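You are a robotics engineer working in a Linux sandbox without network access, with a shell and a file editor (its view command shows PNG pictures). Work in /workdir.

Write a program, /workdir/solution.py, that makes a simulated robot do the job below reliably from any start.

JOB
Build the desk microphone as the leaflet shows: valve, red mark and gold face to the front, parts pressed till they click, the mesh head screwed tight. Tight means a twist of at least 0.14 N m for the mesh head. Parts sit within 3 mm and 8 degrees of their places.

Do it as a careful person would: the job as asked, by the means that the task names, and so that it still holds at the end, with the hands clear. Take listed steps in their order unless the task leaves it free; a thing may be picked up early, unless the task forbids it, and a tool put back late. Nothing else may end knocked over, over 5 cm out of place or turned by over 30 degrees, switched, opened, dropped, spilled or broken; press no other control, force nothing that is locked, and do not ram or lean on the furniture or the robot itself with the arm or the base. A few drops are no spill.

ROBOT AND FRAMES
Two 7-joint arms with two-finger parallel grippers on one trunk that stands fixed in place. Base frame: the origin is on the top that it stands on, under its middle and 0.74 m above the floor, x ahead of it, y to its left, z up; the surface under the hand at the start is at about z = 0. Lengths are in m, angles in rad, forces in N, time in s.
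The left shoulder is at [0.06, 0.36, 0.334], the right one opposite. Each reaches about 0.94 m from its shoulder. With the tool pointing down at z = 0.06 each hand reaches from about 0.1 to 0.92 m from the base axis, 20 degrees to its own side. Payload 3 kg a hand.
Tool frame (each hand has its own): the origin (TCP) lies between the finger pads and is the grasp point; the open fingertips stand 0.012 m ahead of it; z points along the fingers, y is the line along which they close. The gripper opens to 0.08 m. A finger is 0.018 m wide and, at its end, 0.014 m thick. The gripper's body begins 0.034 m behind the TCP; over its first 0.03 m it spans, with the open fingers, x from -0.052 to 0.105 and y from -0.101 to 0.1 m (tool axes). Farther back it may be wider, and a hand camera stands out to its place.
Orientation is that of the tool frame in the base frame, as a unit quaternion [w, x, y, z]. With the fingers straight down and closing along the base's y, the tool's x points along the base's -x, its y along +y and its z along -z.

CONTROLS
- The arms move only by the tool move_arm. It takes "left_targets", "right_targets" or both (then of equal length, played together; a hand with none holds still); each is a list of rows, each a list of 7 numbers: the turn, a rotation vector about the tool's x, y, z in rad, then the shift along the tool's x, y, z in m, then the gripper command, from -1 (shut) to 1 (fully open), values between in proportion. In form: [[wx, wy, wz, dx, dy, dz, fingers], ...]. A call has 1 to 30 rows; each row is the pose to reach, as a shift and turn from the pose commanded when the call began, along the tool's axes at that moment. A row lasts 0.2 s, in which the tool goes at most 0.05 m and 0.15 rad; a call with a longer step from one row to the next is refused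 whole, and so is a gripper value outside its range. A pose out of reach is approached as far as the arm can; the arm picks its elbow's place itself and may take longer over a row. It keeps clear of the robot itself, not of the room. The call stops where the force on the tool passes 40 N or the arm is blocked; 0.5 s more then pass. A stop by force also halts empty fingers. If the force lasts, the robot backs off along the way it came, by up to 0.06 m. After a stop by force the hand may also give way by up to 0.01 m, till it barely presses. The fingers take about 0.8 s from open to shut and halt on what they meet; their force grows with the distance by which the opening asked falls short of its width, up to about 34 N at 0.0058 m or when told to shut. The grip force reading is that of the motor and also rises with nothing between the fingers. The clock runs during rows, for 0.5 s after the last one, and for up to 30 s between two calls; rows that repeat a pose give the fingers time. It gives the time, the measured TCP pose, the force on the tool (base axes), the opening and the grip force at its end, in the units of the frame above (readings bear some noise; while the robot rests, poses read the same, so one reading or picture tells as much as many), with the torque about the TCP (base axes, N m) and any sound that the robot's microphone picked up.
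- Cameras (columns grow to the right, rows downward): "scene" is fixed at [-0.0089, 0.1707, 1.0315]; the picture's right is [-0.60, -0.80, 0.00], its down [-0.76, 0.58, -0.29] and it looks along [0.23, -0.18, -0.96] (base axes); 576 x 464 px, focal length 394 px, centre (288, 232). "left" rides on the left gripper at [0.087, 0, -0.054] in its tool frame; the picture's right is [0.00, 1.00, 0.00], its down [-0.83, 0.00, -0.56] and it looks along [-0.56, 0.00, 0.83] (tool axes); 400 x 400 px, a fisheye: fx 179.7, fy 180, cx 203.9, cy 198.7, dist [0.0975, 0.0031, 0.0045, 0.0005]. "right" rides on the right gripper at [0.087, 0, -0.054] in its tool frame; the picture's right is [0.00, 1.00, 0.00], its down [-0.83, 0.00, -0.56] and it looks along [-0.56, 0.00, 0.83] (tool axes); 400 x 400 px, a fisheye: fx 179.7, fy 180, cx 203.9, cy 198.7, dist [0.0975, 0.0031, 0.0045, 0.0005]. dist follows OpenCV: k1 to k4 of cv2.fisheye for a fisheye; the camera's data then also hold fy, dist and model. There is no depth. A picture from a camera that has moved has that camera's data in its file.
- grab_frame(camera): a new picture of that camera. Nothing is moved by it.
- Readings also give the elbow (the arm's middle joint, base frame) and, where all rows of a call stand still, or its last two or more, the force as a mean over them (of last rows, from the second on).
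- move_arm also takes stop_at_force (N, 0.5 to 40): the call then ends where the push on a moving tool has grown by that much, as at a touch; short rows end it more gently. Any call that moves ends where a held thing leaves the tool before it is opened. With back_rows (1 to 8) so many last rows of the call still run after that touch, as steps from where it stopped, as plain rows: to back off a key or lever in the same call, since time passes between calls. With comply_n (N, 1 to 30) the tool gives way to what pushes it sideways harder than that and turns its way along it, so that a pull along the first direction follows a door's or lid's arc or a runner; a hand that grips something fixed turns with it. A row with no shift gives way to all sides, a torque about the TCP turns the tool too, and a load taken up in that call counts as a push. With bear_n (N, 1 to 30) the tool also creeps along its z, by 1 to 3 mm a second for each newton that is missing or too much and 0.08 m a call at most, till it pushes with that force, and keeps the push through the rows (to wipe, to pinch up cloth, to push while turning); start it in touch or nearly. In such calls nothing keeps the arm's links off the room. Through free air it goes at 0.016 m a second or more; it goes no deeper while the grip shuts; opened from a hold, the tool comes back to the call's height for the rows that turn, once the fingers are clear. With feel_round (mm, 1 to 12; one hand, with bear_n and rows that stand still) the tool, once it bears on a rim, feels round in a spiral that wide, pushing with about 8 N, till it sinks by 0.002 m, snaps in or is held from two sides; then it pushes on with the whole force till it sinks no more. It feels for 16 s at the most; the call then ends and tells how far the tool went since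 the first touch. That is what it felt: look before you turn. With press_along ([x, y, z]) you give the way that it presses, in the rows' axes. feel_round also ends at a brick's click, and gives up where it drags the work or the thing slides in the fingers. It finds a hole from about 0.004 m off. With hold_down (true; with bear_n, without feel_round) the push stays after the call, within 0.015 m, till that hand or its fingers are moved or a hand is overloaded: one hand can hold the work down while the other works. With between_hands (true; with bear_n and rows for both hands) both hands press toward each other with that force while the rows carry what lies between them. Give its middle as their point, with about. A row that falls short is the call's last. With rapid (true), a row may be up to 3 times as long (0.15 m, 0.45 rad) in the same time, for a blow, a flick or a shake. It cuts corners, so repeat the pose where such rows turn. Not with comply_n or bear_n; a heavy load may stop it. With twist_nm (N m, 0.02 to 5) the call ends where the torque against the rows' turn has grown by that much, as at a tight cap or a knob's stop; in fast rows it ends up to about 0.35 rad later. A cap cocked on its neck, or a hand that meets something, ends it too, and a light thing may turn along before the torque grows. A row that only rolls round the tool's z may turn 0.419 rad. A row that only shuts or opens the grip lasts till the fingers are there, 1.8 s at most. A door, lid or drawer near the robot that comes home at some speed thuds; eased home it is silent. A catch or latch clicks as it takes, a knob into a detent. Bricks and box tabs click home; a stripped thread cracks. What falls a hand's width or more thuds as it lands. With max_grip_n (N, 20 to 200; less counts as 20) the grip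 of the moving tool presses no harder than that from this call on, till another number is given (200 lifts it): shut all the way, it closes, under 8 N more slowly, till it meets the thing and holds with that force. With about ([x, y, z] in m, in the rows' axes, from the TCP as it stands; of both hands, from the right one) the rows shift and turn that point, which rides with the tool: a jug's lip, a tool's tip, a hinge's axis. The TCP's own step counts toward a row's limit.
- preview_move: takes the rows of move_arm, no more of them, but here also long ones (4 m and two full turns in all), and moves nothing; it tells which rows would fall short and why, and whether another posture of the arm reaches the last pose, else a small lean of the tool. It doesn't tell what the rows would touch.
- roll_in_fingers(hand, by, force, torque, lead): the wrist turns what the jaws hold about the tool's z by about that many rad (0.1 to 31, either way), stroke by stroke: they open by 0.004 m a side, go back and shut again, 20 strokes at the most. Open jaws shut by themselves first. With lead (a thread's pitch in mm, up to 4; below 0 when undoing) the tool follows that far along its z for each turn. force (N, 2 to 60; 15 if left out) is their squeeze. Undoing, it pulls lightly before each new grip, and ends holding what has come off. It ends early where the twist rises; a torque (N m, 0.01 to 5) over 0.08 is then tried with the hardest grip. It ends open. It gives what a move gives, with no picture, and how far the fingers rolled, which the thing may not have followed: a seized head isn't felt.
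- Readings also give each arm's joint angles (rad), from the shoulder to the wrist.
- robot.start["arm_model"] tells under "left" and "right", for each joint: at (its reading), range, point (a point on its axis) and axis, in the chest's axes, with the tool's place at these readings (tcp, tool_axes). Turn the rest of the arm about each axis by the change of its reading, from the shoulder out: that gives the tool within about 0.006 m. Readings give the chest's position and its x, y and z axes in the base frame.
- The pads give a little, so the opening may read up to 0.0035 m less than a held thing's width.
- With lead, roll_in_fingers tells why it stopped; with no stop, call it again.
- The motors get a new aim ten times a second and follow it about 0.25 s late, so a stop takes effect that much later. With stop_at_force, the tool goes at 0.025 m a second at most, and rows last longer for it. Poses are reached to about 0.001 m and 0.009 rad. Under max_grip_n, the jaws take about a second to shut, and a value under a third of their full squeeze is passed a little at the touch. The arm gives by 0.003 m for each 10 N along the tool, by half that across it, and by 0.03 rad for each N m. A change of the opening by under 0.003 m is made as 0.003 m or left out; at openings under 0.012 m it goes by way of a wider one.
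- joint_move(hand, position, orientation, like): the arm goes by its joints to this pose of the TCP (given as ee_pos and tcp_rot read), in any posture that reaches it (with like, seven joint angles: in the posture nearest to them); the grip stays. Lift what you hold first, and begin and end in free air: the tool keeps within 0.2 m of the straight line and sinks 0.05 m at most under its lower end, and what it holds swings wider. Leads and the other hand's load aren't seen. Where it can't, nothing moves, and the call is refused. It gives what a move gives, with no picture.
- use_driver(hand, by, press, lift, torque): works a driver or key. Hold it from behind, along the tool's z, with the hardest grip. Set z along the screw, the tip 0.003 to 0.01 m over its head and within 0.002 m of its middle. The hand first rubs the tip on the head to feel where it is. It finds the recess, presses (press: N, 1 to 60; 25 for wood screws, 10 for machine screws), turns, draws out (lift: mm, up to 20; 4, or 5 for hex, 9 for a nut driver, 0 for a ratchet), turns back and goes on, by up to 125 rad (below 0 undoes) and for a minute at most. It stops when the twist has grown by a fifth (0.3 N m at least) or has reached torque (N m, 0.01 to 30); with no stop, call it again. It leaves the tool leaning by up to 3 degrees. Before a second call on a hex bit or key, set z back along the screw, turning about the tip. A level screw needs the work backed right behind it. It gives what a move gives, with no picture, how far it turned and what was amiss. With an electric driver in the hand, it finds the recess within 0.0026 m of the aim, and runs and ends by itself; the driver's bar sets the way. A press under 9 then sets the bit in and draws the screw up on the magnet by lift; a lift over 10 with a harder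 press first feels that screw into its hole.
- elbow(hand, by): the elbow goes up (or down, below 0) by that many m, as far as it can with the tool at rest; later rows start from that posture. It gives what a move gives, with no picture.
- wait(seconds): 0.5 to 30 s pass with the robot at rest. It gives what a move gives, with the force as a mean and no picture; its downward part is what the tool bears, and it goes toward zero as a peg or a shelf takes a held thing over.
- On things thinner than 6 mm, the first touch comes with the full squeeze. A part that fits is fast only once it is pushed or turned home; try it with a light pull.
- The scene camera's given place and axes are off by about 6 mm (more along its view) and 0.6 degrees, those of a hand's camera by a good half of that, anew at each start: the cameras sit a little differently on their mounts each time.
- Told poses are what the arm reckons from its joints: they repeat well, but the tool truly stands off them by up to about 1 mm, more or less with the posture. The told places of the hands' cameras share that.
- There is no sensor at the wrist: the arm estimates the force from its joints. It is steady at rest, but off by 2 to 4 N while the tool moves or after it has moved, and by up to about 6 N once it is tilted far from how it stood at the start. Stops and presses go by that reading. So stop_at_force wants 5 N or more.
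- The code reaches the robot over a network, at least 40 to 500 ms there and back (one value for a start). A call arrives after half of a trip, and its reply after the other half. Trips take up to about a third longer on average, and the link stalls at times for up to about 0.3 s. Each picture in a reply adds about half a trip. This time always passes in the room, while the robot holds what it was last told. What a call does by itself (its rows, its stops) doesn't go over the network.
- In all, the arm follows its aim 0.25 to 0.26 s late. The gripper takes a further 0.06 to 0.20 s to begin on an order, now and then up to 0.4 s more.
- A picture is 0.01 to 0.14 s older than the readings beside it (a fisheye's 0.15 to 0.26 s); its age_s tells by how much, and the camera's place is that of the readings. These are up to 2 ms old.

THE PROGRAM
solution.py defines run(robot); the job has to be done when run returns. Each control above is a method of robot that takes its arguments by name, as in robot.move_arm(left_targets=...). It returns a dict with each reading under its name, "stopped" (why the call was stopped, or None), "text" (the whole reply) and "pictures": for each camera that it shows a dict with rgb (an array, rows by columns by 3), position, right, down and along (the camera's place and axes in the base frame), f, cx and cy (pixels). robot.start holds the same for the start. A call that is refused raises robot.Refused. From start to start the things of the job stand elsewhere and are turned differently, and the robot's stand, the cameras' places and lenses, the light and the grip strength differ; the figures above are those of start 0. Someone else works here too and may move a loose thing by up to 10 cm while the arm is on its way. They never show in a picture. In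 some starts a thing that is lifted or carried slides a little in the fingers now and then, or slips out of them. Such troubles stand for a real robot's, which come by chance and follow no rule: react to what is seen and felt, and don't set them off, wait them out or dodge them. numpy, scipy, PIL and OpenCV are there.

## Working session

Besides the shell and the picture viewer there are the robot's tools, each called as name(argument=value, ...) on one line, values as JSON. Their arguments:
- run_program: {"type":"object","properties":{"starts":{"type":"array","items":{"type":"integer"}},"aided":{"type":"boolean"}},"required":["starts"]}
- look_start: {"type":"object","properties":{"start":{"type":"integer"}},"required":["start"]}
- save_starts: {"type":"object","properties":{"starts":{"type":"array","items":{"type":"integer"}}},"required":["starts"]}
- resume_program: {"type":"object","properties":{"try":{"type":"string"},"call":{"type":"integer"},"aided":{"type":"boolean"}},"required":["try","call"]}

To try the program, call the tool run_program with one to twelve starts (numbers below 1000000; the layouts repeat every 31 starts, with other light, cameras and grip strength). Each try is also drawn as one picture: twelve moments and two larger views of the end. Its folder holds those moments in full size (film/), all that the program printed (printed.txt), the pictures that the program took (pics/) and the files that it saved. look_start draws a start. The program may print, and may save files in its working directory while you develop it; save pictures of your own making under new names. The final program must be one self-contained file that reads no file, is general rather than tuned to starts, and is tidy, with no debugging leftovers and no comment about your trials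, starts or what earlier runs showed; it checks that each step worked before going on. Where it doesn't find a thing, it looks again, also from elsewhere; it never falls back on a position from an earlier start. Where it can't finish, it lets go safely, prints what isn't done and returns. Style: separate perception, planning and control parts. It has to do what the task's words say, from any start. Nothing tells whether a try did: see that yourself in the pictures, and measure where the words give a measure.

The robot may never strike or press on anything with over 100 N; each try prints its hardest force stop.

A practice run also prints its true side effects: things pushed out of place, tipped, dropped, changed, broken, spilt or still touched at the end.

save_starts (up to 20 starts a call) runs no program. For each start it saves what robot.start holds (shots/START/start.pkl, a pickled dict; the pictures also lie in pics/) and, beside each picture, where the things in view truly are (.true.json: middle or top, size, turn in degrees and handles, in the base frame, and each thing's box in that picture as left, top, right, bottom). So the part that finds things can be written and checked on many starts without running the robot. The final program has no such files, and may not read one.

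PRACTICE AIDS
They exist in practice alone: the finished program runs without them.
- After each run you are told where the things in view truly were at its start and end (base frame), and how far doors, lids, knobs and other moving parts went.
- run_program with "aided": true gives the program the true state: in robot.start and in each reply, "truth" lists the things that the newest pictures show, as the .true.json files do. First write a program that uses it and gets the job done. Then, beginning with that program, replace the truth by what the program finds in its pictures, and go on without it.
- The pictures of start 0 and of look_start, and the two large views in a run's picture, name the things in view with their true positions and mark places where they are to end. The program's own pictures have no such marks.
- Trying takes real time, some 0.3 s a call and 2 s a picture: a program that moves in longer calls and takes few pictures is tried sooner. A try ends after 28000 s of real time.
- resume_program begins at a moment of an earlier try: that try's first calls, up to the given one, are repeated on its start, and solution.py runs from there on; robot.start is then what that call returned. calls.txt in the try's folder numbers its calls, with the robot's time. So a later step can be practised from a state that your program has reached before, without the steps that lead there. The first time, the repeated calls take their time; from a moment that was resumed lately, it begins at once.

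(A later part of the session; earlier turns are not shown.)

```bash
cd /workdir; ls; wc -l src/*; cat src/0_head.py src/1_geometry.py src/2_kit.py
```

```text
dev
pics
runs
shots
solution.py
src
start0
   27 src/0_head.py
  220 src/1_geometry.py
  156 src/2_kit.py
  291 src/3_perception.py
  453 src/4_planning.py
  147 src/5_control.py
  688 src/6_job.py
 1982 total
"""Builds the desk microphone of the leaflet with a two-armed robot.

The file has six parts:
  geometry    poses and simple solids
  the kit     shape, grip and seat of every part, in the leaflet's order
  perception  finds the parts in pictures and fits their shapes to the edges seen
  planning    arm postures, clearances, grips and routes
  control     the robot's calls, as moves of one hand
  the job     fetch, align, press and check, part by part

Lengths are in metres, except in the tables of solids, which are in millimetres.
A thing's own frame has its origin in the middle of its underside, x to its back and z up.
"""
import copy
import itertools
import math
from contextlib import suppress
from dataclasses import dataclass, field, replace
from functools import cached_property, partial

import cv2
import numpy as np
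from scipy.spatial.transform import Rotation

MM = 1e-3
UP = np.array([0.0, 0.0, 1.0])
HANDS = ("left", "right")
# ======================================================================================
# Geometry
# ======================================================================================

def pose(position=(0, 0, 0), turn=(0, 0, 0)):
    """A 4 x 4 pose from a position and a rotation vector."""
    matrix = np.eye(4)
    matrix[:3, :3] = Rotation.from_rotvec(turn).as_matrix()
    matrix[:3, 3] = position
    return matrix


def standing(x, y, yaw=0.0, z=0.0):
    return pose((x, y, z), (0, 0, yaw))


def raised(matrix, height):
    return pose(UP * height) @ matrix


def nudged(matrix, change):
    """The pose shifted by change[:3] and turned about its origin by change[3:], in outer axes."""
    result = pose(turn=change[3:]) @ matrix
    result[:3, 3] = matrix[:3, 3] + change[:3]
    return result


def between(start, goal, share):
    """The pose at a share of the straight way from start to goal."""
    return nudged(start, share * np.concatenate([(goal - start)[:3, 3], turn_of(goal @ inverse(start))]))


def inverse(matrix):
    return np.linalg.inv(matrix)


def carried(matrix, points):
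    return points @ matrix[:3, :3].T + matrix[:3, 3]


def turn_of(matrix):
    return Rotation.from_matrix(matrix[:3, :3]).as_rotvec()


def yaw_of(matrix):
    return math.atan2(matrix[1, 0], matrix[0, 0])


def lean_of(matrix):
    return math.acos(np.clip(matrix[2, 2], -1, 1))


def upright(matrix, height=0.0):
    """The pose stood straight, turned about the point at that height on its z axis."""
    x, y, _ = carried(matrix, UP * height)
    return standing(x, y, yaw_of(matrix), matrix[2, 3])


def wrapped(angle):
    return (angle + math.pi) % (2 * math.pi) - math.pi


def length(vectors):
    return np.linalg.norm(vectors, axis=-1)


def unit(vectors):
    return vectors / (length(vectors)[..., None] + 1e-12)


def excess_distance(excess):
    """Signed distance from a solid, given how far points lie beyond each pair of its faces."""
    return length(np.maximum(excess, 0)) + np.minimum(excess.max(-1), 0)


def slab_span(start, step, half):
    """The stretch of the lines start + t * step that lies within +-half."""
    step = np.where(np.abs(step) < 1e-12, 1e-12, step)
    ends = (-half - start) / step, (half - start) / step
    return np.minimum(*ends), np.maximum(*ends)


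def circle_span(start, step, radius):
    """The stretch of the plane lines start + t * step that lies within a circle."""
    a = (step ** 2).sum(-1) + 1e-18
    middle = -(start * step).sum(-1) / a
    square = middle ** 2 - ((start ** 2).sum(-1) - radius ** 2) / a
    half = np.sqrt(np.maximum(square, 0))
    return middle - half, middle + half


class Solid:
    def moved(self, change):
        solid = copy.copy(self)
        solid.pose = change @ self.pose
        return solid


class Round(Solid):
    """A cylinder or tube from z0 to z1 along the z of its frame, its top rim rounded by bevel.

    show names the edges that pictures show well: t top rim, b bottom rim, s sides, h upper rim
    of the hole. With o, only those stretches of the rims count that lie on the outline.
    """

    def __init__(self, x, y, z0, z1, radius, hole=0, bevel=0, show="", frame=np.eye(4)):
        self.pose = frame @ pose((x * MM, y * MM, (z0 + z1) / 2 * MM))
        self.half, self.radius, self.hole = (z1 - z0) / 2 * MM, radius * MM, hole * MM
        self.bevel, self.show = bevel * MM, show
        self.extent = np.array([self.radius, self.radius, self.half])

    def distance(self, points):
        points = (points - self.pose[:3, 3]) @ self.pose[:3, :3]
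        reach = np.hypot(points[..., 0], points[..., 1]) - self.radius
        return excess_distance(np.stack([reach, np.abs(points[..., 2]) - self.half], -1))

    def hides(self, points, eye, grow):
        start = (points - self.pose[:3, 3]) @ self.pose[:3, :3]
        step = (eye - points) @ self.pose[:3, :3]
        grow -= 0.3 * self.bevel
        near, far = circle_span(start[:, :2], step[:, :2], self.radius + grow)
        low, high = slab_span(start[:, 2], step[:, 2], max(self.half + grow, 0))
        near, far = np.maximum(np.maximum(near, low), 0), np.minimum(np.minimum(far, high), 1)
        if not self.hole:
            return near < far
        hole_near, hole_far = circle_span(start[:, :2], step[:, :2], self.hole - grow)
        return (near < far) & ((near < hole_near) | (far > hole_far))

    def edges(self, eye, spacing):
        """Points on the edges as seen from eye, and the edges' directions there."""
        eye = (eye - self.pose[:3, 3]) @ self.pose[:3, :3]
        points, directions = [np.zeros((0, 3))], [np.zeros((0, 3))]
        rims = {"t": (1, self.radius, self.bevel), "b": (-1, self.radius, 0), "h": (1, self.hole, 0)}
        for end, radius, bevel in (rims[name] for name in self.show if name in rims):
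            angle = np.linspace(0, 2 * math.pi, max(12, int(2 * math.pi * radius / spacing)), endpoint=False)
            radial = np.stack([np.cos(angle), np.sin(angle), 0 * angle], 1)
            core, along = radial * (radius - bevel) + UP * end * (self.half - bevel), np.cross(UP, radial)
            outward = unit(np.cross(along, eye - core))
            outward *= np.sign((outward * (radial + UP * end)).sum(1))[:, None]
            kept = ((outward * radial).sum(1) > 0) & (outward[:, 2] * end > 0) | ("o" not in self.show)
            points.append((core + outward * bevel)[kept])
            directions.append(along[kept])
        if "s" in self.show and length(eye[:2]) > 1.2 * self.radius:
            heights = (spread(self.half - self.bevel / 2, spacing) - self.bevel / 2)[:, None] * UP
            for side in (1, -1):
                angle = math.atan2(eye[1], eye[0]) + side * math.acos(self.radius / length(eye[:2]))
                points.append(heights + self.radius * np.array([math.cos(angle), math.sin(angle), 0]))
                directions.append(np.tile(UP, (len(heights), 1)))
        return carried(self.pose, np.vstack(points)), np.vstack(directions) @ self.pose[:3, :3].T


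class Block(Solid):
    """A box of given depth (x) and width (y) from z0 to z1, its edges rounded by bevel.

    show names the edges that pictures show well: t top, b bottom, s upright ones.
    With o, only those of them count that lie on the box's outline.
    """

    def __init__(self, x, y, z0, z1, depth, width, bevel=0, show="", frame=np.eye(4)):
        self.pose = frame @ pose((x * MM, y * MM, (z0 + z1) / 2 * MM))
        self.half, self.bevel, self.show = np.array([depth, width, z1 - z0]) / 2 * MM, bevel * MM, show
        self.extent = self.half

    def distance(self, points):
        return excess_distance(np.abs((points - self.pose[:3, 3]) @ self.pose[:3, :3]) - self.half)

    def hides(self, points, eye, grow):
        start = (points - self.pose[:3, 3]) @ self.pose[:3, :3]
        half = np.maximum(self.half + grow - 0.3 * self.bevel, 0)
        near, far = slab_span(start, (eye - points) @ self.pose[:3, :3], half)
        return np.maximum(near.max(1), 0) < np.minimum(far.min(1), 1)

    def edges(self, eye, spacing):
        """Points on the edges as seen from eye, and the edges' directions there."""
        eye = (eye - self.pose[:3, 3]) @ self.pose[:3, :3]
        core = self.half - self.bevel
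        points, directions = [np.zeros((0, 3))], [np.zeros((0, 3))]
        for along, (a, b) in enumerate(((1, 2), (0, 2), (0, 1))):
            for side_a, side_b in ((1, 1), (1, -1), (-1, 1), (-1, -1)):
                faces_seen = int(side_a * eye[a] > self.half[a]) + int(side_b * eye[b] > self.half[b])
                name = "s" if along == 2 else "t" if side_b > 0 else "b"
                if name not in self.show or faces_seen == 0 or ("o" in self.show and faces_seen == 2):
                    continue
                direction = np.eye(3)[along]
                line = spread(core[along], spacing)[:, None] * direction
                line[:, a], line[:, b] = side_a * core[a], side_b * core[b]
                outward = unit(np.cross(direction, eye - line))
                outward *= np.sign(outward[:, a] * side_a + outward[:, b] * side_b)[:, None]
                points.append(line + outward * self.bevel)
                directions.append(np.tile(direction, (len(line), 1)))
        return carried(self.pose, np.vstack(points)), np.vstack(directions) @ self.pose[:3, :3].T


def spread(half, spacing):
    """Evenly spaced places within +-half that keep away from both ends."""
    count = max(1, round(2 * half / spacing))
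    return np.linspace(-half, half, count + 2)[1:-1]


@dataclass
class Body:
    """Solids that move together."""
    solids: list
    pose: np.ndarray = field(default_factory=lambda: np.eye(4))

    def distance(self, points):
        points = carried(inverse(self.pose), points)
        return np.min([solid.distance(points) for solid in self.solids], 0)

    def bounds(self):
        """The lowest and the highest corner of a box around the body, in the outer axes."""
        poses = [self.pose @ solid.pose for solid in self.solids]
        middles = np.array([place[:3, 3] for place in poses])
        halves = np.array([np.abs(place[:3, :3]) @ solid.extent for place, solid in zip(poses, self.solids)])
        return (middles - halves).min(0), (middles + halves).max(0)

    def hides(self, points, eye, grow):
        into = inverse(self.pose)
        points, eye = carried(into, points), carried(into, eye)
        return np.any([solid.hides(points, eye, grow) for solid in self.solids], 0)
# ======================================================================================
# The kit
# ======================================================================================

FACING = pose(turn=(0, math.pi / 2, 0))  # for solids whose axis runs from front to back
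ANY_SIDE = tuple(range(0, 360, 15))
BY_FACES = (90, 270)


@dataclass(frozen=True, eq=False)
class Thing:
    name: str
    solids: list                 # the first one gives its plan
    colour: tuple = ()           # light, warmth and greenness against the bench, each with its spread
    levels: tuple = (0,)         # heights at which that colour fills its plan (mm)
    keyed: bool = False          # whether its turn about z matters
    yaws: tuple = (0,)           # the turns in which its plan is looked for (degrees)
    turn_step: int = 360         # its plan looks the same after every such turn (degrees)

    def at(self, place):
        return Body(self.solids, place)


@dataclass(frozen=True)
class Hold:
    point: tuple                 # where the fingers hold a part (mm)
    width: float                 # its width there (mm)
    headings: tuple = ANY_SIDE   # from where the hand may come (degrees)

    @property
    def flat(self):
        """Whether the fingers meet flat faces, and so turn the part into line."""
        return len(self.headings) == 2


@dataclass(frozen=True, eq=False)
class Part(Thing):
    hold: Hold = None
    spare_holds: tuple = ()      # holds that only serve to fetch it out of a tight corner
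    seat: tuple = (0, 0, 0)      # its place when home, in the foot's frame (mm)
    entry: float = 0             # how far above the seat it meets what takes it (mm)
    base: Thing = None           # the part that takes it, if that is not the foot
    clicks: bool = True          # whether a latch takes it when it is home
    slot: tuple = ()             # its place in the rack's frame (mm), if it stands there
    lean: float = 0              # how far it leans back in that slot (rad)


BENCH_COLOUR = ((0.03, 0.2), (-0.01, 0.06), (0, 0.012))

FOOT = Thing(
    "foot",
    [Block(0, 0, 0, 28, 124.5, 151.7, bevel=4, show="to"), Round(38, 54, 27, 28.2, 16, show="t"),
     Round(38, 54, 28, 35, 6, show="sb"), Round(12, 0, 28, 38, 10.4, show="ts"), Block(12, 0, 38, 50, 10, 10),
     Block(-47, 0, 28, 44, 16, 16, show="t"), Round(-40, 54, 28, 44, 2.5), Round(-40, -54, 28, 44, 2.5)],
    colour=((-0.38, 0.3), (-0.57, 0.08), (-0.01, 0.015)), levels=(28,), keyed=True,
    yaws=tuple(range(-90, 90, 6)), turn_step=180)
LEAFLET = Thing(
    "leaflet",
    [Block(-82, 0, -1, 0, 29, 420), Block(70, 0, 0, 265, 50, 420),
     Block(1, 0, 0, 300, 2, 420, show="tbso", frame=pose((-96.5 * MM, 0, 0), (0, math.radians(28), 0)))],
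    colour=((0.25, 0.25), (-0.32, 0.06), (-0.02, 0.015)), keyed=True, yaws=tuple(range(-45, 46, 3)))
RACK = Thing("rack", [Block(0, 0, 0, 20, 48, 260, bevel=1, show="to")], keyed=True)

RING = Part(
    "damper ring",
    [Round(0, 0, 0, 9.7, 25.1, hole=11.6, show="tbsh")],
    colour=((-0.1, 0.35), (0.74, 0.25), (0.02, 0.04)), levels=(9,),
    hold=Hold((0, 0, 14), 50), seat=(12, 0, 28), entry=22, clicks=False)
CAN = Part(
    "transformer can",
    [Round(0, 0, 0, 31, 15), Round(0, 0, 31, 32, 14.1, show="t"), Round(0, 0, 12, 24, 15.15, show="tbs")],
    colour=((-0.1, 0.55), (-0.36, 0.12), (-0.025, 0.03)), levels=(31,),
    hold=Hold((0, 0, 24), 30), seat=(38, 54, 28.5), entry=8)
FRAME = Part(
    "frame",
    [Round(0, 0, 0, 18.5, 26.9, show="tbso"), Round(0, 0, 18, 22.7, 24.3, show="to"),
     Round(-12, 0, 22, 29.4, 9.9, hole=4.8, show="th"),
     Block(6, 19.5, 24, 82, 8, 5.5, show="so"), Block(6, -19.5, 24, 82, 8, 5.5, show="so")],
    colour=((-0.1, 0.45), (-0.25, 0.1), (0.005, 0.02)), levels=(22,), keyed=True, turn_step=10,
    hold=Hold((6, 0, 68), 45, (0, 180)), spare_holds=tuple(Hold((6, y, 68), 8, BY_FACES) for y in (19.5, -19.5)),
    seat=(12, 0, 38), entry=12)
BOARD = Part(
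    "green board",
    [Block(0, 0, 0, 56.3, 1.6, 39.7, show="tso"), Block(3.5, 0, 15, 35, 5.5, 27)],
    colour=((-0.85, 0.35), (-0.2, 0.3), (0.5, 0.17)), levels=(40,), keyed=True,
    hold=Hold((0, 0, 50), 1.6, BY_FACES), seat=(18, 0, 61), entry=60, base=FRAME, clicks=False,
    slot=(0, 95, 8), lean=0.06)
VALVE = Part(
    "glass valve",
    [Round(0, 0, 14, 44, 9.5, bevel=8, show="tso"), Round(0, 0, 7.7, 14.4, 9.5, show="tbs"), Round(0, 0, 0, 8, 4.5)],
    colour=((-0.25, 0.35), (-0.23, 0.12), (-0.02, 0.015)), levels=(30,),
    hold=Hold((0, 0, 36), 19), seat=(0, 0, 61), entry=7, base=FRAME, slot=(0, 30, 15))
SLEEVE = Part(
    "body sleeve",
    [Round(0, 0, 0, 69.9, 27.15, hole=25.05, show="tbsh")],
    colour=((-0.2, 0.3), (-0.08, 0.07), (0.025, 0.015)), levels=(5, 65),
    hold=Hold((0, 0, 58), 54), seat=(12, 0, 56), entry=64, base=FRAME, clicks=False)
PLATE = Part(
    "head plate",
    [Round(0, 0, 6.4, 16.5, 26.7, show="tbso"), Round(0, 0, 0, 6, 24.5), Round(0, 0, 15, 21.2, 23.5, show="t"),
     Block(0, 0, 20, 21.3, 4, 9, show="t"), Block(-17.5, 0, 20, 21.3, 9, 6.5, show="t")],
    colour=((-0.85, 0.35), (-0.41, 0.09), (-0.05, 0.025)), levels=(17,), keyed=True,
    hold=Hold((0, 0, 19), 54), spare_holds=(Hold((0, 0, 23), 54, tuple(range(0, 360, 5))),),
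    seat=(12, 0, 120), entry=6, base=SLEEVE)
CAPSULE = Part(
    "gold capsule",
    [Round(-33.6, 0, -6.1, 5.9, 15.9, show="tbs", frame=FACING),
     Round(-33.6, 0, -6.15, -6.1, 12.1, show="b", frame=FACING),
     Block(0, 0, 8, 18, 9.4, 15.4, show="so"), Block(0, 0, 0, 8, 3.6, 8.6)],
    colour=((-0.2, 0.45), (0.4, 0.3), (0.14, 0.08)), levels=(34,), keyed=True,
    hold=Hold((0, 0, 38), 12, BY_FACES), seat=(12, 0, 133), entry=8, base=PLATE, slot=(0, -25, 12))
HEAD = Part(
    "mesh head",
    [Round(0, 0, 9, 62.5, 26.2, bevel=11, show="tso"), Round(0, 0, 0, 8.6, 27.1, show="tbs")],
    colour=((-0.3, 0.45), (-0.3, 0.15), (-0.035, 0.015)), levels=(15, 52),
    hold=Hold((0, 0, 45), 54), seat=(12, 0, 139.7), entry=44, base=PLATE, clicks=False)
KNOBS = [Part(
    f"{label} knob",
    [Round(0, 0, 0, 16.6, 11.1, bevel=1.3, show="tbso"), Round(0, 0, 16, 17, 7.8, show="t")],
    colour=((0.15, 0.35), (0, 0.25), (0.07, 0.06)), levels=(16,),
    hold=Hold((0, 0, 16), 22), seat=(-40, y, 30), entry=14) for label, y in (("left", 54), ("right", -54))]
SCREEN = Part(
    "pop screen",
    [Round(-137.8, 0, -2.8, 2.8, 34.7, show="tbso", frame=FACING), Block(0, 0, 76.5, 103, 10.5, 12.5, show="sbo"),
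     Block(0, 0, 15, 17.5, 12, 12.5, show="t"), Block(0, 0, 0, 76, 3.6, 3.8, show="so")],
    colour=((-1.25, 0.35), (-0.33, 0.12), (-0.04, 0.025)), levels=(138,), keyed=True,
    hold=Hold((0, 0, 160), 5.5, BY_FACES), seat=(-47, 0, 29), entry=15, slot=(0, -100, 5))

STEPS = [RING, CAN, FRAME, BOARD, VALVE, SLEEVE, PLATE, CAPSULE, HEAD, *KNOBS, SCREEN]
HEAD_LEAD = 1.5 * MM / (2 * math.pi)  # how far the head sinks for each radian
RED_MARKS = np.array([(-17.5, 0, 21.4), (-26.9, 0, 11.5)]) * MM  # on the plate's top and on its rim

# The walls and the other jobs on the bench, in the frame of the rack, which is screwed down.
ROOM = [Block(85, -455, 0, 1500, 1500, 200), Block(515, 305, 0, 1500, 200, 2000), Round(-60, 748, 0, 70, 68),
        Block(-15, 955, 0, 200, 400, 200), Block(285, 925, 0, 270, 300, 300)]

MAST = Body([Round(0, 0, 0, 85, 45), Round(-15, 0, 0, 1100, 22, frame=pose(turn=(0, -0.1, 0)))])
MAST_BRACKET = Body([Block(-15, 0, 87, 105, 170, 54)])
ARM_BASES = Body([solid for y in (360, -360) for solid in (Round(60, y, 0, 333, 70), Block(15, y, 0, 60, 190, 180))])
ARM_GUARDS = Body([Round(60, y, 0, 152, 106) for y in (360, -360)])  # the robot keeps its hands out of these
ROBOT_BODY = [MAST, MAST_BRACKET, ARM_BASES]
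CAMERA = pose((0.087, 0, -0.054)) @ pose(turn=(0, -math.radians(34), 0)) @ pose(turn=(0, 0, math.pi / 2))


def gripper_solids(gap):
    side = gap / 2 / MM
    return [Block(0, 0, -100, -34, 44, 204)] + [
        Block(0, sign * (side + out), z0, z1, depth, width) for sign in (1, -1)
        for out, z0, z1, depth, width in ((7, -8, 12, 18, 14), (15, -34, -6, 21, 24))]


def finger_pads(gap):
    """The dark pads as the hand's camera shows them; their rounded inner faces give no edges."""
    side = gap / 2 / MM
    return [solid for sign in (1, -1) for solid in (
        Block(0, sign * (side + 4.31), -4.53, 9.18, 18.8, 8.62, show="tbso"), Block(0, sign * side, -7, 13, 22, 1))]
```

```bash
cd /workdir; cat src/5_control.py
```

```text
# ======================================================================================
# Control
# ======================================================================================

REFUSED = "the robot refused the move"
FELL_SHORT = "the pose is out of reach"
GRIP_STIFFNESS = 34 / 0.0058  # N for each metre by which the opening asked falls short of the thing's width


class Trouble(Exception):
    """A step went wrong in a way that calls for a fresh look and another try."""


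class Defect(Exception):
    """The work is faulty in a way that another try would not mend."""


class Rig:
    """The robot and its latest readings."""

    def __init__(self, robot):
        self.robot, self.readings = robot, robot.start
        self.latched = 0  # latches heard to take, less those heard to come loose
        self.arms = {hand: Arm(self, hand) for hand in HANDS}

    def call(self, control, **arguments):
        self.readings = getattr(self.robot, control)(**arguments)
        self.listen(self.readings)
        return self.readings

    def listen(self, reply):
        sounds = str(reply.get("heard", ""))
        self.latched += sounds.count("snap") - sounds.count("pop")

    def picture(self, camera):
        self.call("wait", seconds=0.5)
        reply = self.robot.grab_frame(camera=camera)
        self.listen(reply)
        return reply["pictures"][camera]


class Arm:
    """One arm. aim is the tool pose last commanded, which the robot holds to within its friction."""

    def __init__(self, rig, hand):
        self.rig, self.hand = rig, hand
        self.aim, self.opening = self.tool, self.gap
        self.mount = np.eye(4)  # takes the camera's told pose to its true one
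        self.load = None        # the held body, in the tool's frame
        self.barred = []        # tool poses that the robot would not go to

    def reading(self, name):
        return self.rig.readings[f"{self.hand}_{name}"]

    @property
    def tool(self):
        w, x, y, z = self.reading("tcp_rot")
        return pose(self.reading("ee_pos"), Rotation.from_quat([x, y, z, w]).as_rotvec())

    @property
    def joints(self):
        return np.array(self.reading("joint angles"))

    @property
    def gap(self):
        return self.reading("finger_gap")

    def row(self, tool):
        change = inverse(self.aim) @ tool
        fingers = min(1.0, max(-1.0, self.opening / 0.04 - 1))
        return [*map(float, turn_of(change)), *map(float, change[:3, 3]), float(fingers)]

    def play(self, tools, **options):
        """Runs one call through tool poses on a straight line. Returns why it stopped, or None."""
        reply = self.rig.call("move_arm", **{f"{self.hand}_targets": [self.row(t) for t in tools]}, **options)
        stopped = reply["stopped"] or (FELL_SHORT if f"{self.hand} hand out of reach" in reply["text"] else None)
        if not stopped:
            self.aim = tools[-1]
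        elif "on the row's line" in stopped:
            way = (tools[-1] - self.aim)[:3, 3]
            self.aim = between(self.aim, tools[-1], (self.tool - self.aim)[:3, 3] @ way / (way @ way + 1e-12))
        else:
            self.aim = self.tool
        return stopped

    def move(self, goal, speed, **options):
        """Moves the tool straight to a pose. Returns why it stopped, or None."""
        shift, turn = length((goal - self.aim)[:3, 3]), length(turn_of(goal @ inverse(self.aim)))
        count = max(1, math.ceil(shift / (0.2 * speed)), math.ceil(turn / 0.06))
        tools = [between(self.aim, goal, k / count) for k in range(1, count + 1)]
        for first in range(0, count, 30):
            if stopped := self.play(tools[first:first + 30], **options):
                if stopped == FELL_SHORT:
                    self.barred.append(goal)
                return stopped
        return None

    def rise(self, height, speed=0.08, **options):
        return self.move(raised(self.aim, height), speed, **options)

    def settle(self, goal, speed=0.03):
        """Moves to a pose and makes up for what the tool then still stands off it."""
        stopped = self.move(goal, speed)
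        error = (self.tool - goal)[:3, 3]
        if not stopped and length(error) > 0.5 * MM:
            self.aim = pose(0.8 * error) @ goal
            stopped = self.move(goal, speed)
        return stopped

    def fingers(self, opening, rows=1, **options):
        self.opening = opening
        return self.play([self.aim] * rows, **options)

    def bear(self, force, rows=5, **options):
        """Presses straight down with a force, giving way sideways."""
        self.play([self.aim] * rows, bear_n=force, press_along=(-self.aim[2, :3]).tolist(), **options)
        self.aim = self.tool

    def swing(self, joints, tool=None):
        """Moves by the joints to a posture, or to a tool pose near it. Returns why it stopped, or None."""
        tool = arm_frames(self.hand, joints)[TOOL] if tool is None else tool
        x, y, z, w = Rotation.from_matrix(tool[:3, :3]).as_quat().tolist()
        try:
            reply = self.rig.call("joint_move", hand=self.hand, position=tool[:3, 3].tolist(),
                                  orientation=[w, x, y, z], like=np.asarray(joints).tolist())
        except self.rig.robot.Refused:
            note('refused', hand=self.hand, start=self.joints, goal=joints, other=self.rig.arms[other_hand(self.hand)].joints)  #DEV
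            return REFUSED
        self.aim = self.tool if reply["stopped"] else tool
        return reply["stopped"]

    def follow(self, path):
        """Moves through postures. Returns why it stopped, or None."""
        for goal in path:
            for leg in direct_legs(self.hand, self.joints, goal):
                stopped = self.swing(leg)
                if stopped == REFUSED:
                    steps = np.linspace(self.joints, leg, 5)[1:]
                    stopped = next(filter(None, map(self.swing, steps)), None)
                if stopped:
                    return stopped
        return None

    def look(self):
        """A fresh view from this hand's camera."""
        picture = self.rig.picture(self.hand)
        return View(picture, self.mount, [Body(gripper_solids(self.gap), self.tool), *ROBOT_BODY])
```

```bash
cd /workdir; sed -n 1,420p src/6_job.py
```

```text
# ======================================================================================
# The job
# ======================================================================================

LOOSE_PARTS = [SLEEVE, HEAD, PLATE, RING, FRAME, CAN, *KNOBS]  # the easiest to tell apart come first
SURE = 0.6  # a fit with this much support is taken for the thing

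# Stand-ins for what has not been found yet.
UNSEEN_PARTS = Body([Block(250, -50, 0, 85, 440, 880)])
UNSEEN_LEAFLET = Body([Block(560, 0, 0, 266, 380, 1200)])
UNSEEN_RACK = Body([Block(315, -400, 0, 180, 60, 220), *(solid.moved(standing(0.315, -0.255)) for solid in ROOM)])


class Bench:
    """What is known of the things on the bench."""

    def __init__(self):
        self.places = {}        # of the things that stand on the bench or in the rack
        self.fitted = {}        # poses of the parts on the microphone, in the foot's frame
        self.held = None
        self.foot_moved = False

    def place(self, thing):
        return self.places[FOOT] @ self.fitted[thing] if thing in self.fitted else self.places[thing]

    def seat(self, part):
        return self.places[FOOT] @ pose(np.array(part.seat) * MM)

    def shape(self, thing):
        """The thing as it now looks: the foot comes with the parts on it."""
        if thing is not FOOT:
            return thing
        return replace(FOOT, solids=FOOT.solids + [solid.moved(place) for part, place in self.fitted.items()
                                                   for solid in part.solids])

    def missing(self):
        return [FOOT] * self.foot_moved + [part for part in STEPS
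                                           if part not in (*self.places, *self.fitted, self.held)]

    def bodies(self, *without):
        left_out = (*without, *self.fitted) if FOOT in without else without
        return [thing.at(self.place(thing)) for thing in (*self.places, *self.fitted) if thing not in left_out]

    def surroundings(self, *without):
        room = Body(ROOM, self.places[RACK]) if RACK in self.places else UNSEEN_RACK
        return self.bodies(*without) + [Body([solid], room.pose) for solid in room.solids]

    def obstacles(self, *without):
        bodies = self.surroundings(*without)
        if LEAFLET not in self.places:
            bodies.append(UNSEEN_LEAFLET)
        if self.missing():
            bodies.append(UNSEEN_PARTS)
        if self.foot_moved:
            top = self.shape(FOOT).at(np.eye(4)).bounds()[1][2]
            bodies.append(Body([Round(0, 0, 0, top / MM, 160)], self.places[FOOT]))
        return bodies


class Pilot:
    """Takes the arms about, clear of everything on the bench."""

    def __init__(self, rig, bench):
        self.arms, self.bench = rig.arms, bench

    def space(self, arm):
        """The arm's room as things stand."""
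        other = self.arms[other_hand(arm.hand)]
        return Space(arm.hand, self.bench.obstacles(), other.joints, arm.opening, arm.load, arm.barred)

    def free_space(self, arm, gap, *without):
        """The room of the bare arm once it has the bench to itself."""
        return Space(arm.hand, self.bench.obstacles(*without), REST_POSTURE, gap, barred=arm.barred)

    def travel(self, arm, posture):
        path = self.space(arm).route(arm.joints, posture)
        stopped = arm.follow(path) if path else REFUSED
        if stopped:
            raise Trouble(f"the {arm.hand} arm did not get through: {stopped}")

    def rest(self, arm):
        if np.abs(arm.joints - REST_POSTURE).max() > 0.1:
            self.travel(arm, REST_POSTURE)

    def take_turn(self, arm):
        """Clears the bench for one arm."""
        self.rest(self.arms[other_hand(arm.hand)])

    def approach(self, arm, stroke):
        """Goes to the top of a stroke. One that cannot be got to is barred for later plans."""
        self.take_turn(arm)
        try:
            self.travel(arm, stroke.posture)
        except Trouble as trouble:
            if REFUSED in str(trouble):
                arm.barred.append(stroke.low)
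            raise

    def reach(self, arm, tool):
        """Goes to a tool pose if it is clear. Returns whether it got there."""
        stroke = best_stroke(self.space(arm), tool, 0, arm.joints, least=0)
        if stroke.posture is None:
            return False
        try:
            self.travel(arm, stroke.posture)
        except Trouble as trouble:
            log('TROUBLE', trouble)  #DEV
            return False
        return True


class Scout:
    """Finds the things with the hands' cameras and keeps the bench's record of them true."""

    OVERVIEWS = ({"right": (0.24, -0.22), "left": (0.24, 0.18)}, {"right": (0.27, -0.32), "left": (0.27, 0.02)})
    CALIBRATION_LOOKS = ((0.19, 0, 25, 20), (0.19, 70, 25, 25), (0.17, 140, 20, 15), (0.23, 70, 10, 5),
                         (0.17, -30, 35, 30), (0.2, 105, 15, 15), (0.2, 35, 30, 10), (0.22, -60, 20, 20))
    SEARCH_SPOTS = [np.array([x, y, 0.02]) for x in (0.16, 0.34) for y in (0.22, -0.04, -0.3)]

    def __init__(self, pilot):
        self.pilot, self.arms, self.bench = pilot, pilot.arms, pilot.bench

    def survey(self):
        """Measures both cameras and finds everything."""
        overviews = self.find_landmarks()
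        views = [view for arm in self.arms.values() for view in self.calibrate(arm)]
        views += [View(view.picture, arm.mount, view.blockers) for arm, view in overviews]
        if rack := search_rack(views, ROBOT_BODY):
            self.note_rack(rack.pose)
            log('rack', rack.pose, rack.support)  #DEV
        views = [view.behind(self.bench.bodies(RACK, *STEPS)) for view in views]
        for part in LOOSE_PARTS:
            self.locate(part, views)

    def note_rack(self, place):
        self.bench.places[RACK] = place
        self.bench.places.update({part: in_slot(part, place) for part in STEPS if part.slot})

    def find_landmarks(self):
        """Finds the foot, the leaflet and the rack from high above the bench. Returns the arms' views."""
        overviews = []
        for spots in self.OVERVIEWS:
            for hand, spot in spots.items():
                if self.pilot.reach(arm := self.arms[hand], tool_pose((*spot, 0.31), 0)):
                    overviews.append((arm, arm.look()))
            views = [view for _, view in overviews]
            foot, rack = search(views, FOOT, ROBOT_BODY), search_rack(views, ROBOT_BODY)
            leaflets = colour_peaks(views, LEAFLET, ROBOT_BODY, 1)
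            log('landmarks', *[x for f in (foot, rack) if f for x in (f.pose, f.support)], *(leaflets[0] if leaflets else ()))  #DEV
            if foot and rack and leaflets and min(foot.support, rack.support) > 0.4:
                self.bench.places.update({FOOT: foot.pose, LEAFLET: leaflets[0][1]})
                self.note_rack(rack.pose)
                return overviews
        raise Trouble("the foot, the rack or the leaflet is not to be seen")

    def calibrate(self, arm):
        """Measures how a hand's camera sits on its mount, from looks at the foot. Returns those views."""
        self.pilot.take_turn(arm)
        foot, views, pads = self.bench.places[FOOT], [], []
        side = -1 if arm.hand == "left" else 1
        for distance, heading, tilt, ahead in self.CALIBRATION_LOOKS:
            tool = look_pose(carried(foot, UP * 0.028), distance, side * heading, tilt, ahead)
            if len(views) < 5 and self.pilot.reach(arm, tool):
                views.append(arm.look())
                pads.append(Body(finger_pads(arm.gap), arm.tool))
        found = fit_mount(views, foot, pads) if len(views) >= 4 else None
        if found: log('calibrated', arm.hand, arm.mount @ found.mount, 'foot', found.pose, found.support, len(views))  #DEV
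        if not found or found.support < 0.72:
            raise Trouble(f"the {arm.hand} camera's views of the foot do not agree")
        arm.mount, self.bench.places[FOOT] = arm.mount @ found.mount, found.pose
        return [view.remounted(found.mount) for view in views]

    def peek(self, target, earlier):
        """A view of a point from above, away from where the earlier views were taken; None if out of reach."""
        options = []
        busy = [arm for arm in self.arms.values() if arm.load]
        for arm in busy or self.arms.values():
            space = Space(arm.hand, self.bench.obstacles(), REST_POSTURE, arm.opening, arm.load)
            for distance, heading, (tilt, ahead) in itertools.product(
                    (0.2, 0.3, 0.4), range(0, 360, 45), ((15, 15), (35, 20))):
                tool = look_pose(target, distance, heading, tilt, ahead)
                stroke = best_stroke(space, tool, 0, arm.joints, least=0)
                eye = carried(tool, CAMERA[:3, 3])
                repeats = sum(length(view.eye - eye) < 0.08 for view in earlier)
                if stroke.posture is not None and not any(
                        body.hides(target[None], eye, 0.01)[0] for body in ROBOT_BODY + self.bench.bodies(FOOT, *STEPS)):
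                    options.append((stroke.cost + 2 * repeats + 20 * distance, arm, tool))
        for _, arm, tool in sorted(options, key=lambda option: option[0])[:3]:
            self.pilot.take_turn(arm)
            if self.pilot.reach(arm, tool):
                return self.look(arm)
        return None

    def look(self, arm):
        """A view that knows what the held part hides."""
        view = arm.look()
        return view.behind([Body(arm.load.solids, arm.tool @ arm.load.pose)]) if arm.load else view

    def search(self, thing, views):
        """Looks for a thing all over the bench, and notes its place if that is sure. Returns the best fit."""
        found = search(views, self.bench.shape(thing), ROBOT_BODY + self.bench.surroundings(thing))
        log('search', thing.name, *((found.pose, found.support, found.colour) if found else ()))  #DEV
        if found and found.support >= SURE:
            self.bench.places[thing] = found.pose
            self.bench.foot_moved &= thing is not FOOT
        return found

    def locate(self, thing, views):
        """Finds a standing thing in the views, adding more views until it is sure."""
        for attempt in range(2 * len(self.SEARCH_SPOTS)):
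            found = self.search(thing, views) if views else None
            if found and found.support >= SURE:
                return
            target = carried(found.pose, UP * 0.03) if found and attempt % 2 == 0 else self.SEARCH_SPOTS[attempt // 2]
            if view := self.peek(target, views):
                views.append(view)
        raise Trouble(f"the {thing.name} is not to be seen")

    def locate_missing(self):
        views = []
        for thing in self.bench.missing():
            self.locate(thing, views)

    def check_things(self, view, target):
        """Refines the target's place and sees whether things near by still stand in theirs. Trouble if not."""
        moved = []
        for thing, place in self.bench.places.items():
            if thing not in (FOOT, *LOOSE_PARTS) or thing is not target and length(place[:3, 3] - view.eye) > 0.3:
                continue
            clear = view.behind(self.bench.bodies(thing) + [part.at(self.bench.place(part))
                                                            for part in self.bench.fitted if thing is FOOT])
            found = fit([clear], thing.at(place), freedom(2 * MM, 2 * MM, yaw=0.03 * thing.keyed))
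            in_sight = found.count >= 20 and clear.sees(carried(place, UP[None] * thing.levels[-1] * MM))[0]
            if thing is target or found.support < 0.5 and in_sight: log('   check', thing.name, found.pose, found.support, found.count)  #DEV
            if thing is target and found.support >= 0.5:
                self.bench.places[thing] = best_turn([clear], thing, found.pose) if thing is PLATE else found.pose
            elif thing is target and found.count >= 12 or in_sight and found.support < 0.2:
                moved.append(thing)
        for thing in moved:
            if thing is FOOT:
                self.bench.foot_moved = True
            else:
                del self.bench.places[thing]
        for thing in moved:
            self.search(thing, [view])
        if moved:
            raise Trouble("no longer in its place: " + ", ".join(thing.name for thing in moved))

    def see_standing(self, arm, part):
        """Where a part stands that is about to be taken, by a fresh look."""
        view = arm.look()
        note('standing', part=part.name, hand=arm.hand, mount=arm.mount, place=self.bench.places[part])  #DEV
        self.check_things(view, part)
        place = self.bench.places[part]
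        if not part.slot:
            return place
        free = freedom(1.5 * MM, 1.5 * MM, pitch=0.005 + 0.6 * part.lean, axes=place)
        found = fit([view.behind(self.bench.bodies(part))], part.at(place @ pose(turn=(0, part.lean, 0))), free)
        log('   racked', found.pose, found.support, found.count)  #DEV
        if found.support < 0.3:
            raise Trouble(f"the {part.name} is not in the rack")
        return upright(found.pose, 6 * MM)

    def see_load(self, arm, view):
        """Notes where the held part sits in the fingers."""
        note('load', part=self.bench.held.name, hand=arm.hand, mount=arm.mount, held=arm.load.pose)  #DEV
        log('   TRUE SLIDE', true_slide(arm, self.bench.held))  #DEV
        found = fit_held(view, arm.gripped, arm.tool)
        if found.support >= 0.35:
            arm.load = Body(arm.load.solids, found.pose)
        if self.bench.held is PLATE:
            arm.load = PLATE.at(inverse(arm.tool) @ best_turn([view], PLATE, arm.tool @ arm.load.pose))

    def see_seat(self, arm, part):
        """Where the held part is to end, by a fresh look at it, at the foot and at the part that takes it."""
        view = arm.look()
        self.see_load(arm, view)
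        view = view.behind([part.at(arm.tool @ arm.load.pose)])
        self.check_things(view, FOOT)
        seat = self.bench.seat(part)
        if part.base:
            base = part.base.at(self.bench.place(part.base))
            found = fit([view.behind(self.bench.bodies(part.base))], base, freedom(0.6 * MM, 0.6 * MM), reaches=(3, 2, 1.5))
            log('   base', part.base.name, pose((found.pose - base.pose)[:3, 3]), found.support, found.count)  #DEV
            if found.support >= 0.5:
                seat = pose((found.pose - base.pose)[:3, 3]) @ seat
        return seat

    def see_fitted(self, arm, part):
        """Whether a part sits in its place on the microphone, as far as a fresh look shows."""
        view = arm.look().behind(self.bench.bodies(part))
        place = self.bench.place(part)
        found = fit([view], part.at(place), freedom(1 * MM, 1 * MM, 2 * MM, yaw=0.03 * part.keyed))
        log('after', inverse(self.bench.seat(part)) @ found.pose, found.support, found.count)  #DEV
        note('after', part=part.name, hand=arm.hand, mount=arm.mount, place=place)  #DEV
        return found.count < 30 or found.support >= 0.35 and length((found.pose - place)[:3, 3]) < 3 * MM


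class Fitter:
    """Takes one part at a time and presses it home."""

    PRESS_FORCES = (11, 15, 18, 21, 24, 27, 30)
    NEARLY_HOME = 3.5 * MM
    HEAD_DROP = 2.5 * MM  # the head is let go just above its thread, where it centres itself
    AWKWARD = 6           # a transfer that costs more is split in two if that is easier

    def __init__(self, scout):
        self.scout, self.pilot, self.bench = scout, scout.pilot, scout.bench
        self.arms = scout.arms
        self.arm = self.hold = self.source = None  # of the part that is held

    def install(self, part):
        """One try at fitting a part, from wherever the last try ended."""
        if self.arm and not self.holds_on():
            self.forget_load()
        self.scout.locate_missing()
        if not self.arm:
            self.fetch(part)
        self.set_in(part)

    # ---- taking

    def transfer(self, part, holds, source, target):
        """The best way to take a part at source and set it at target."""
        def spaces(arm, hold):
            taking = self.pilot.free_space(arm, pick_opening(hold))
            return taking, self.pilot.free_space(arm, release_opening(hold), part)

        return cheapest(plan_transfer(part, hold, source, target, [spaces(arm, hold) for arm in self.arms.values()])
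                        for hold in holds)

    def fetch(self, part):
        """Picks a part up for setting it in; out of a tight corner, by way of a free spot on the bench."""
        source, seat = self.bench.places[part], self.bench.seat(part)
        plan = self.transfer(part, [part.hold], source, seat)
        if plan.cost > self.AWKWARD and not part.slot:
            for spot in parking_spots(self.bench.obstacles(part), 3):
                parking = standing(*spot, yaw_of(seat))
                detour = self.transfer(part, [part.hold, *part.spare_holds], source, parking)
                if detour.cost + 3 < plan.cost and self.transfer(part, [part.hold], parking, seat).cost < self.AWKWARD:
                    self.pick(part, detour)
                    self.put_down([parking])
                    plan = self.transfer(part, [part.hold], parking, seat)
                    break
        if plan.hand is None:
            raise Trouble(f"neither hand can get at the {part.name}")
        self.pick(part, plan)

    def pick(self, part, plan):
        log('plan', part.name, plan.hand, 'cost', float(plan.cost), 'pitch %.0f' % -math.degrees(math.asin(plan.take.low[2, 0])), plan.take.posture.round(1), 'slack %.0f' % (plan.take.slack * 1000))  #DEV
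        arm, opening = self.arms[plan.hand], pick_opening(plan.hold)
        grip = inverse(self.bench.places[part]) @ plan.take.low
        arm.fingers(opening)
        self.pilot.approach(arm, plan.take)
        low = self.scout.see_standing(arm, part) @ grip
        if best_stroke(self.pilot.free_space(arm, opening), low, plan.take.height, least=-0.005).posture is None:
            raise Trouble(f"the {part.name} has to be taken another way")
        try:
            self.grasp(arm, part, plan.hold, grip, low)
        except Trouble:
            arm.fingers(opening)
            arm.move(raised(low, plan.take.height), 0.08)
            raise
        arm.rise(0.02, 0.04) or arm.move(raised(low, plan.take.height), 0.1)
        self.check_hold()

    def grasp(self, arm, part, hold, grip, low):
        if stopped := arm.move(raised(low, 0.03), 0.08) or arm.move(low, 0.025, stop_at_force=10):
            arm.barred.append(low)
            raise Trouble(f"the fingers did not get down to the {part.name}: {stopped}")
        place = self.scout.see_standing(arm, part)
        error = inverse(place @ grip) @ arm.tool
        log('at grip', error)  #DEV
        if length(error[:3, 3]) > 0.8 * MM or hold.flat and length(turn_of(error)) > 0.025:
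            arm.move(place @ grip @ inverse(arm.tool) @ arm.aim, 0.02)
        held = inverse(arm.tool) @ place
        if hold.flat:
            point = np.array(hold.point) * MM
            held = pose(carried(held, point), turn_of(inverse(grip))) @ pose(-point)
        held[1, 3] -= carried(held, np.array(hold.point) * MM)[1]
        arm.fingers(0, max_grip_n=200)
        log('gripped', 'gap %.1f' % (arm.gap * 1000), arm.reading('finger_force'), arm.reading('wrist_force'))  #DEV
        if not self.gap_fits(arm, hold):
            raise Trouble(f"the fingers missed the {part.name}")
        self.arm, self.hold, self.source = arm, hold, self.bench.places.pop(part)
        arm.load = arm.gripped = part.at(held)
        self.bench.held = part
        arm.look(); note('gripped', part=part.name, hand=arm.hand, mount=arm.mount, held=held); true_slide(arm, part, True)  #DEV

    @staticmethod
    def gap_fits(arm, hold):
        return max(0.4, hold.width - 5) < arm.gap / MM < hold.width + 2

    def holds_on(self):
        return self.gap_fits(self.arm, self.hold)

    def check_hold(self):
        if not self.holds_on():
            raise Trouble(f"the {self.bench.held.name} slipped out of the fingers")

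    def forget_load(self):
        self.arm.load = None
        self.arm = self.hold = self.bench.held = None

    # ---- setting down

    def stroke_to(self, target):
        arm, part = self.arm, self.bench.held
        space = self.pilot.free_space(arm, release_opening(self.hold))
        return plan_setting(part, arm.load.pose, target, space, arm.joints)

    def put_down(self, places=()):
        """Stands the held part at one of the places, or else where it came from or on a free spot."""
        arm, part = self.arm, self.bench.held
        spots = [] if part.slot else parking_spots(self.bench.obstacles(), 5)
        for place in [*places, self.source, *(standing(*spot, yaw_of(self.source)) for spot in spots)]:
            if (stroke := self.stroke_to(place)).posture is not None:
                self.pilot.approach(arm, stroke)
                self.check_hold()
                stood = stroke.low @ arm.load.pose
```

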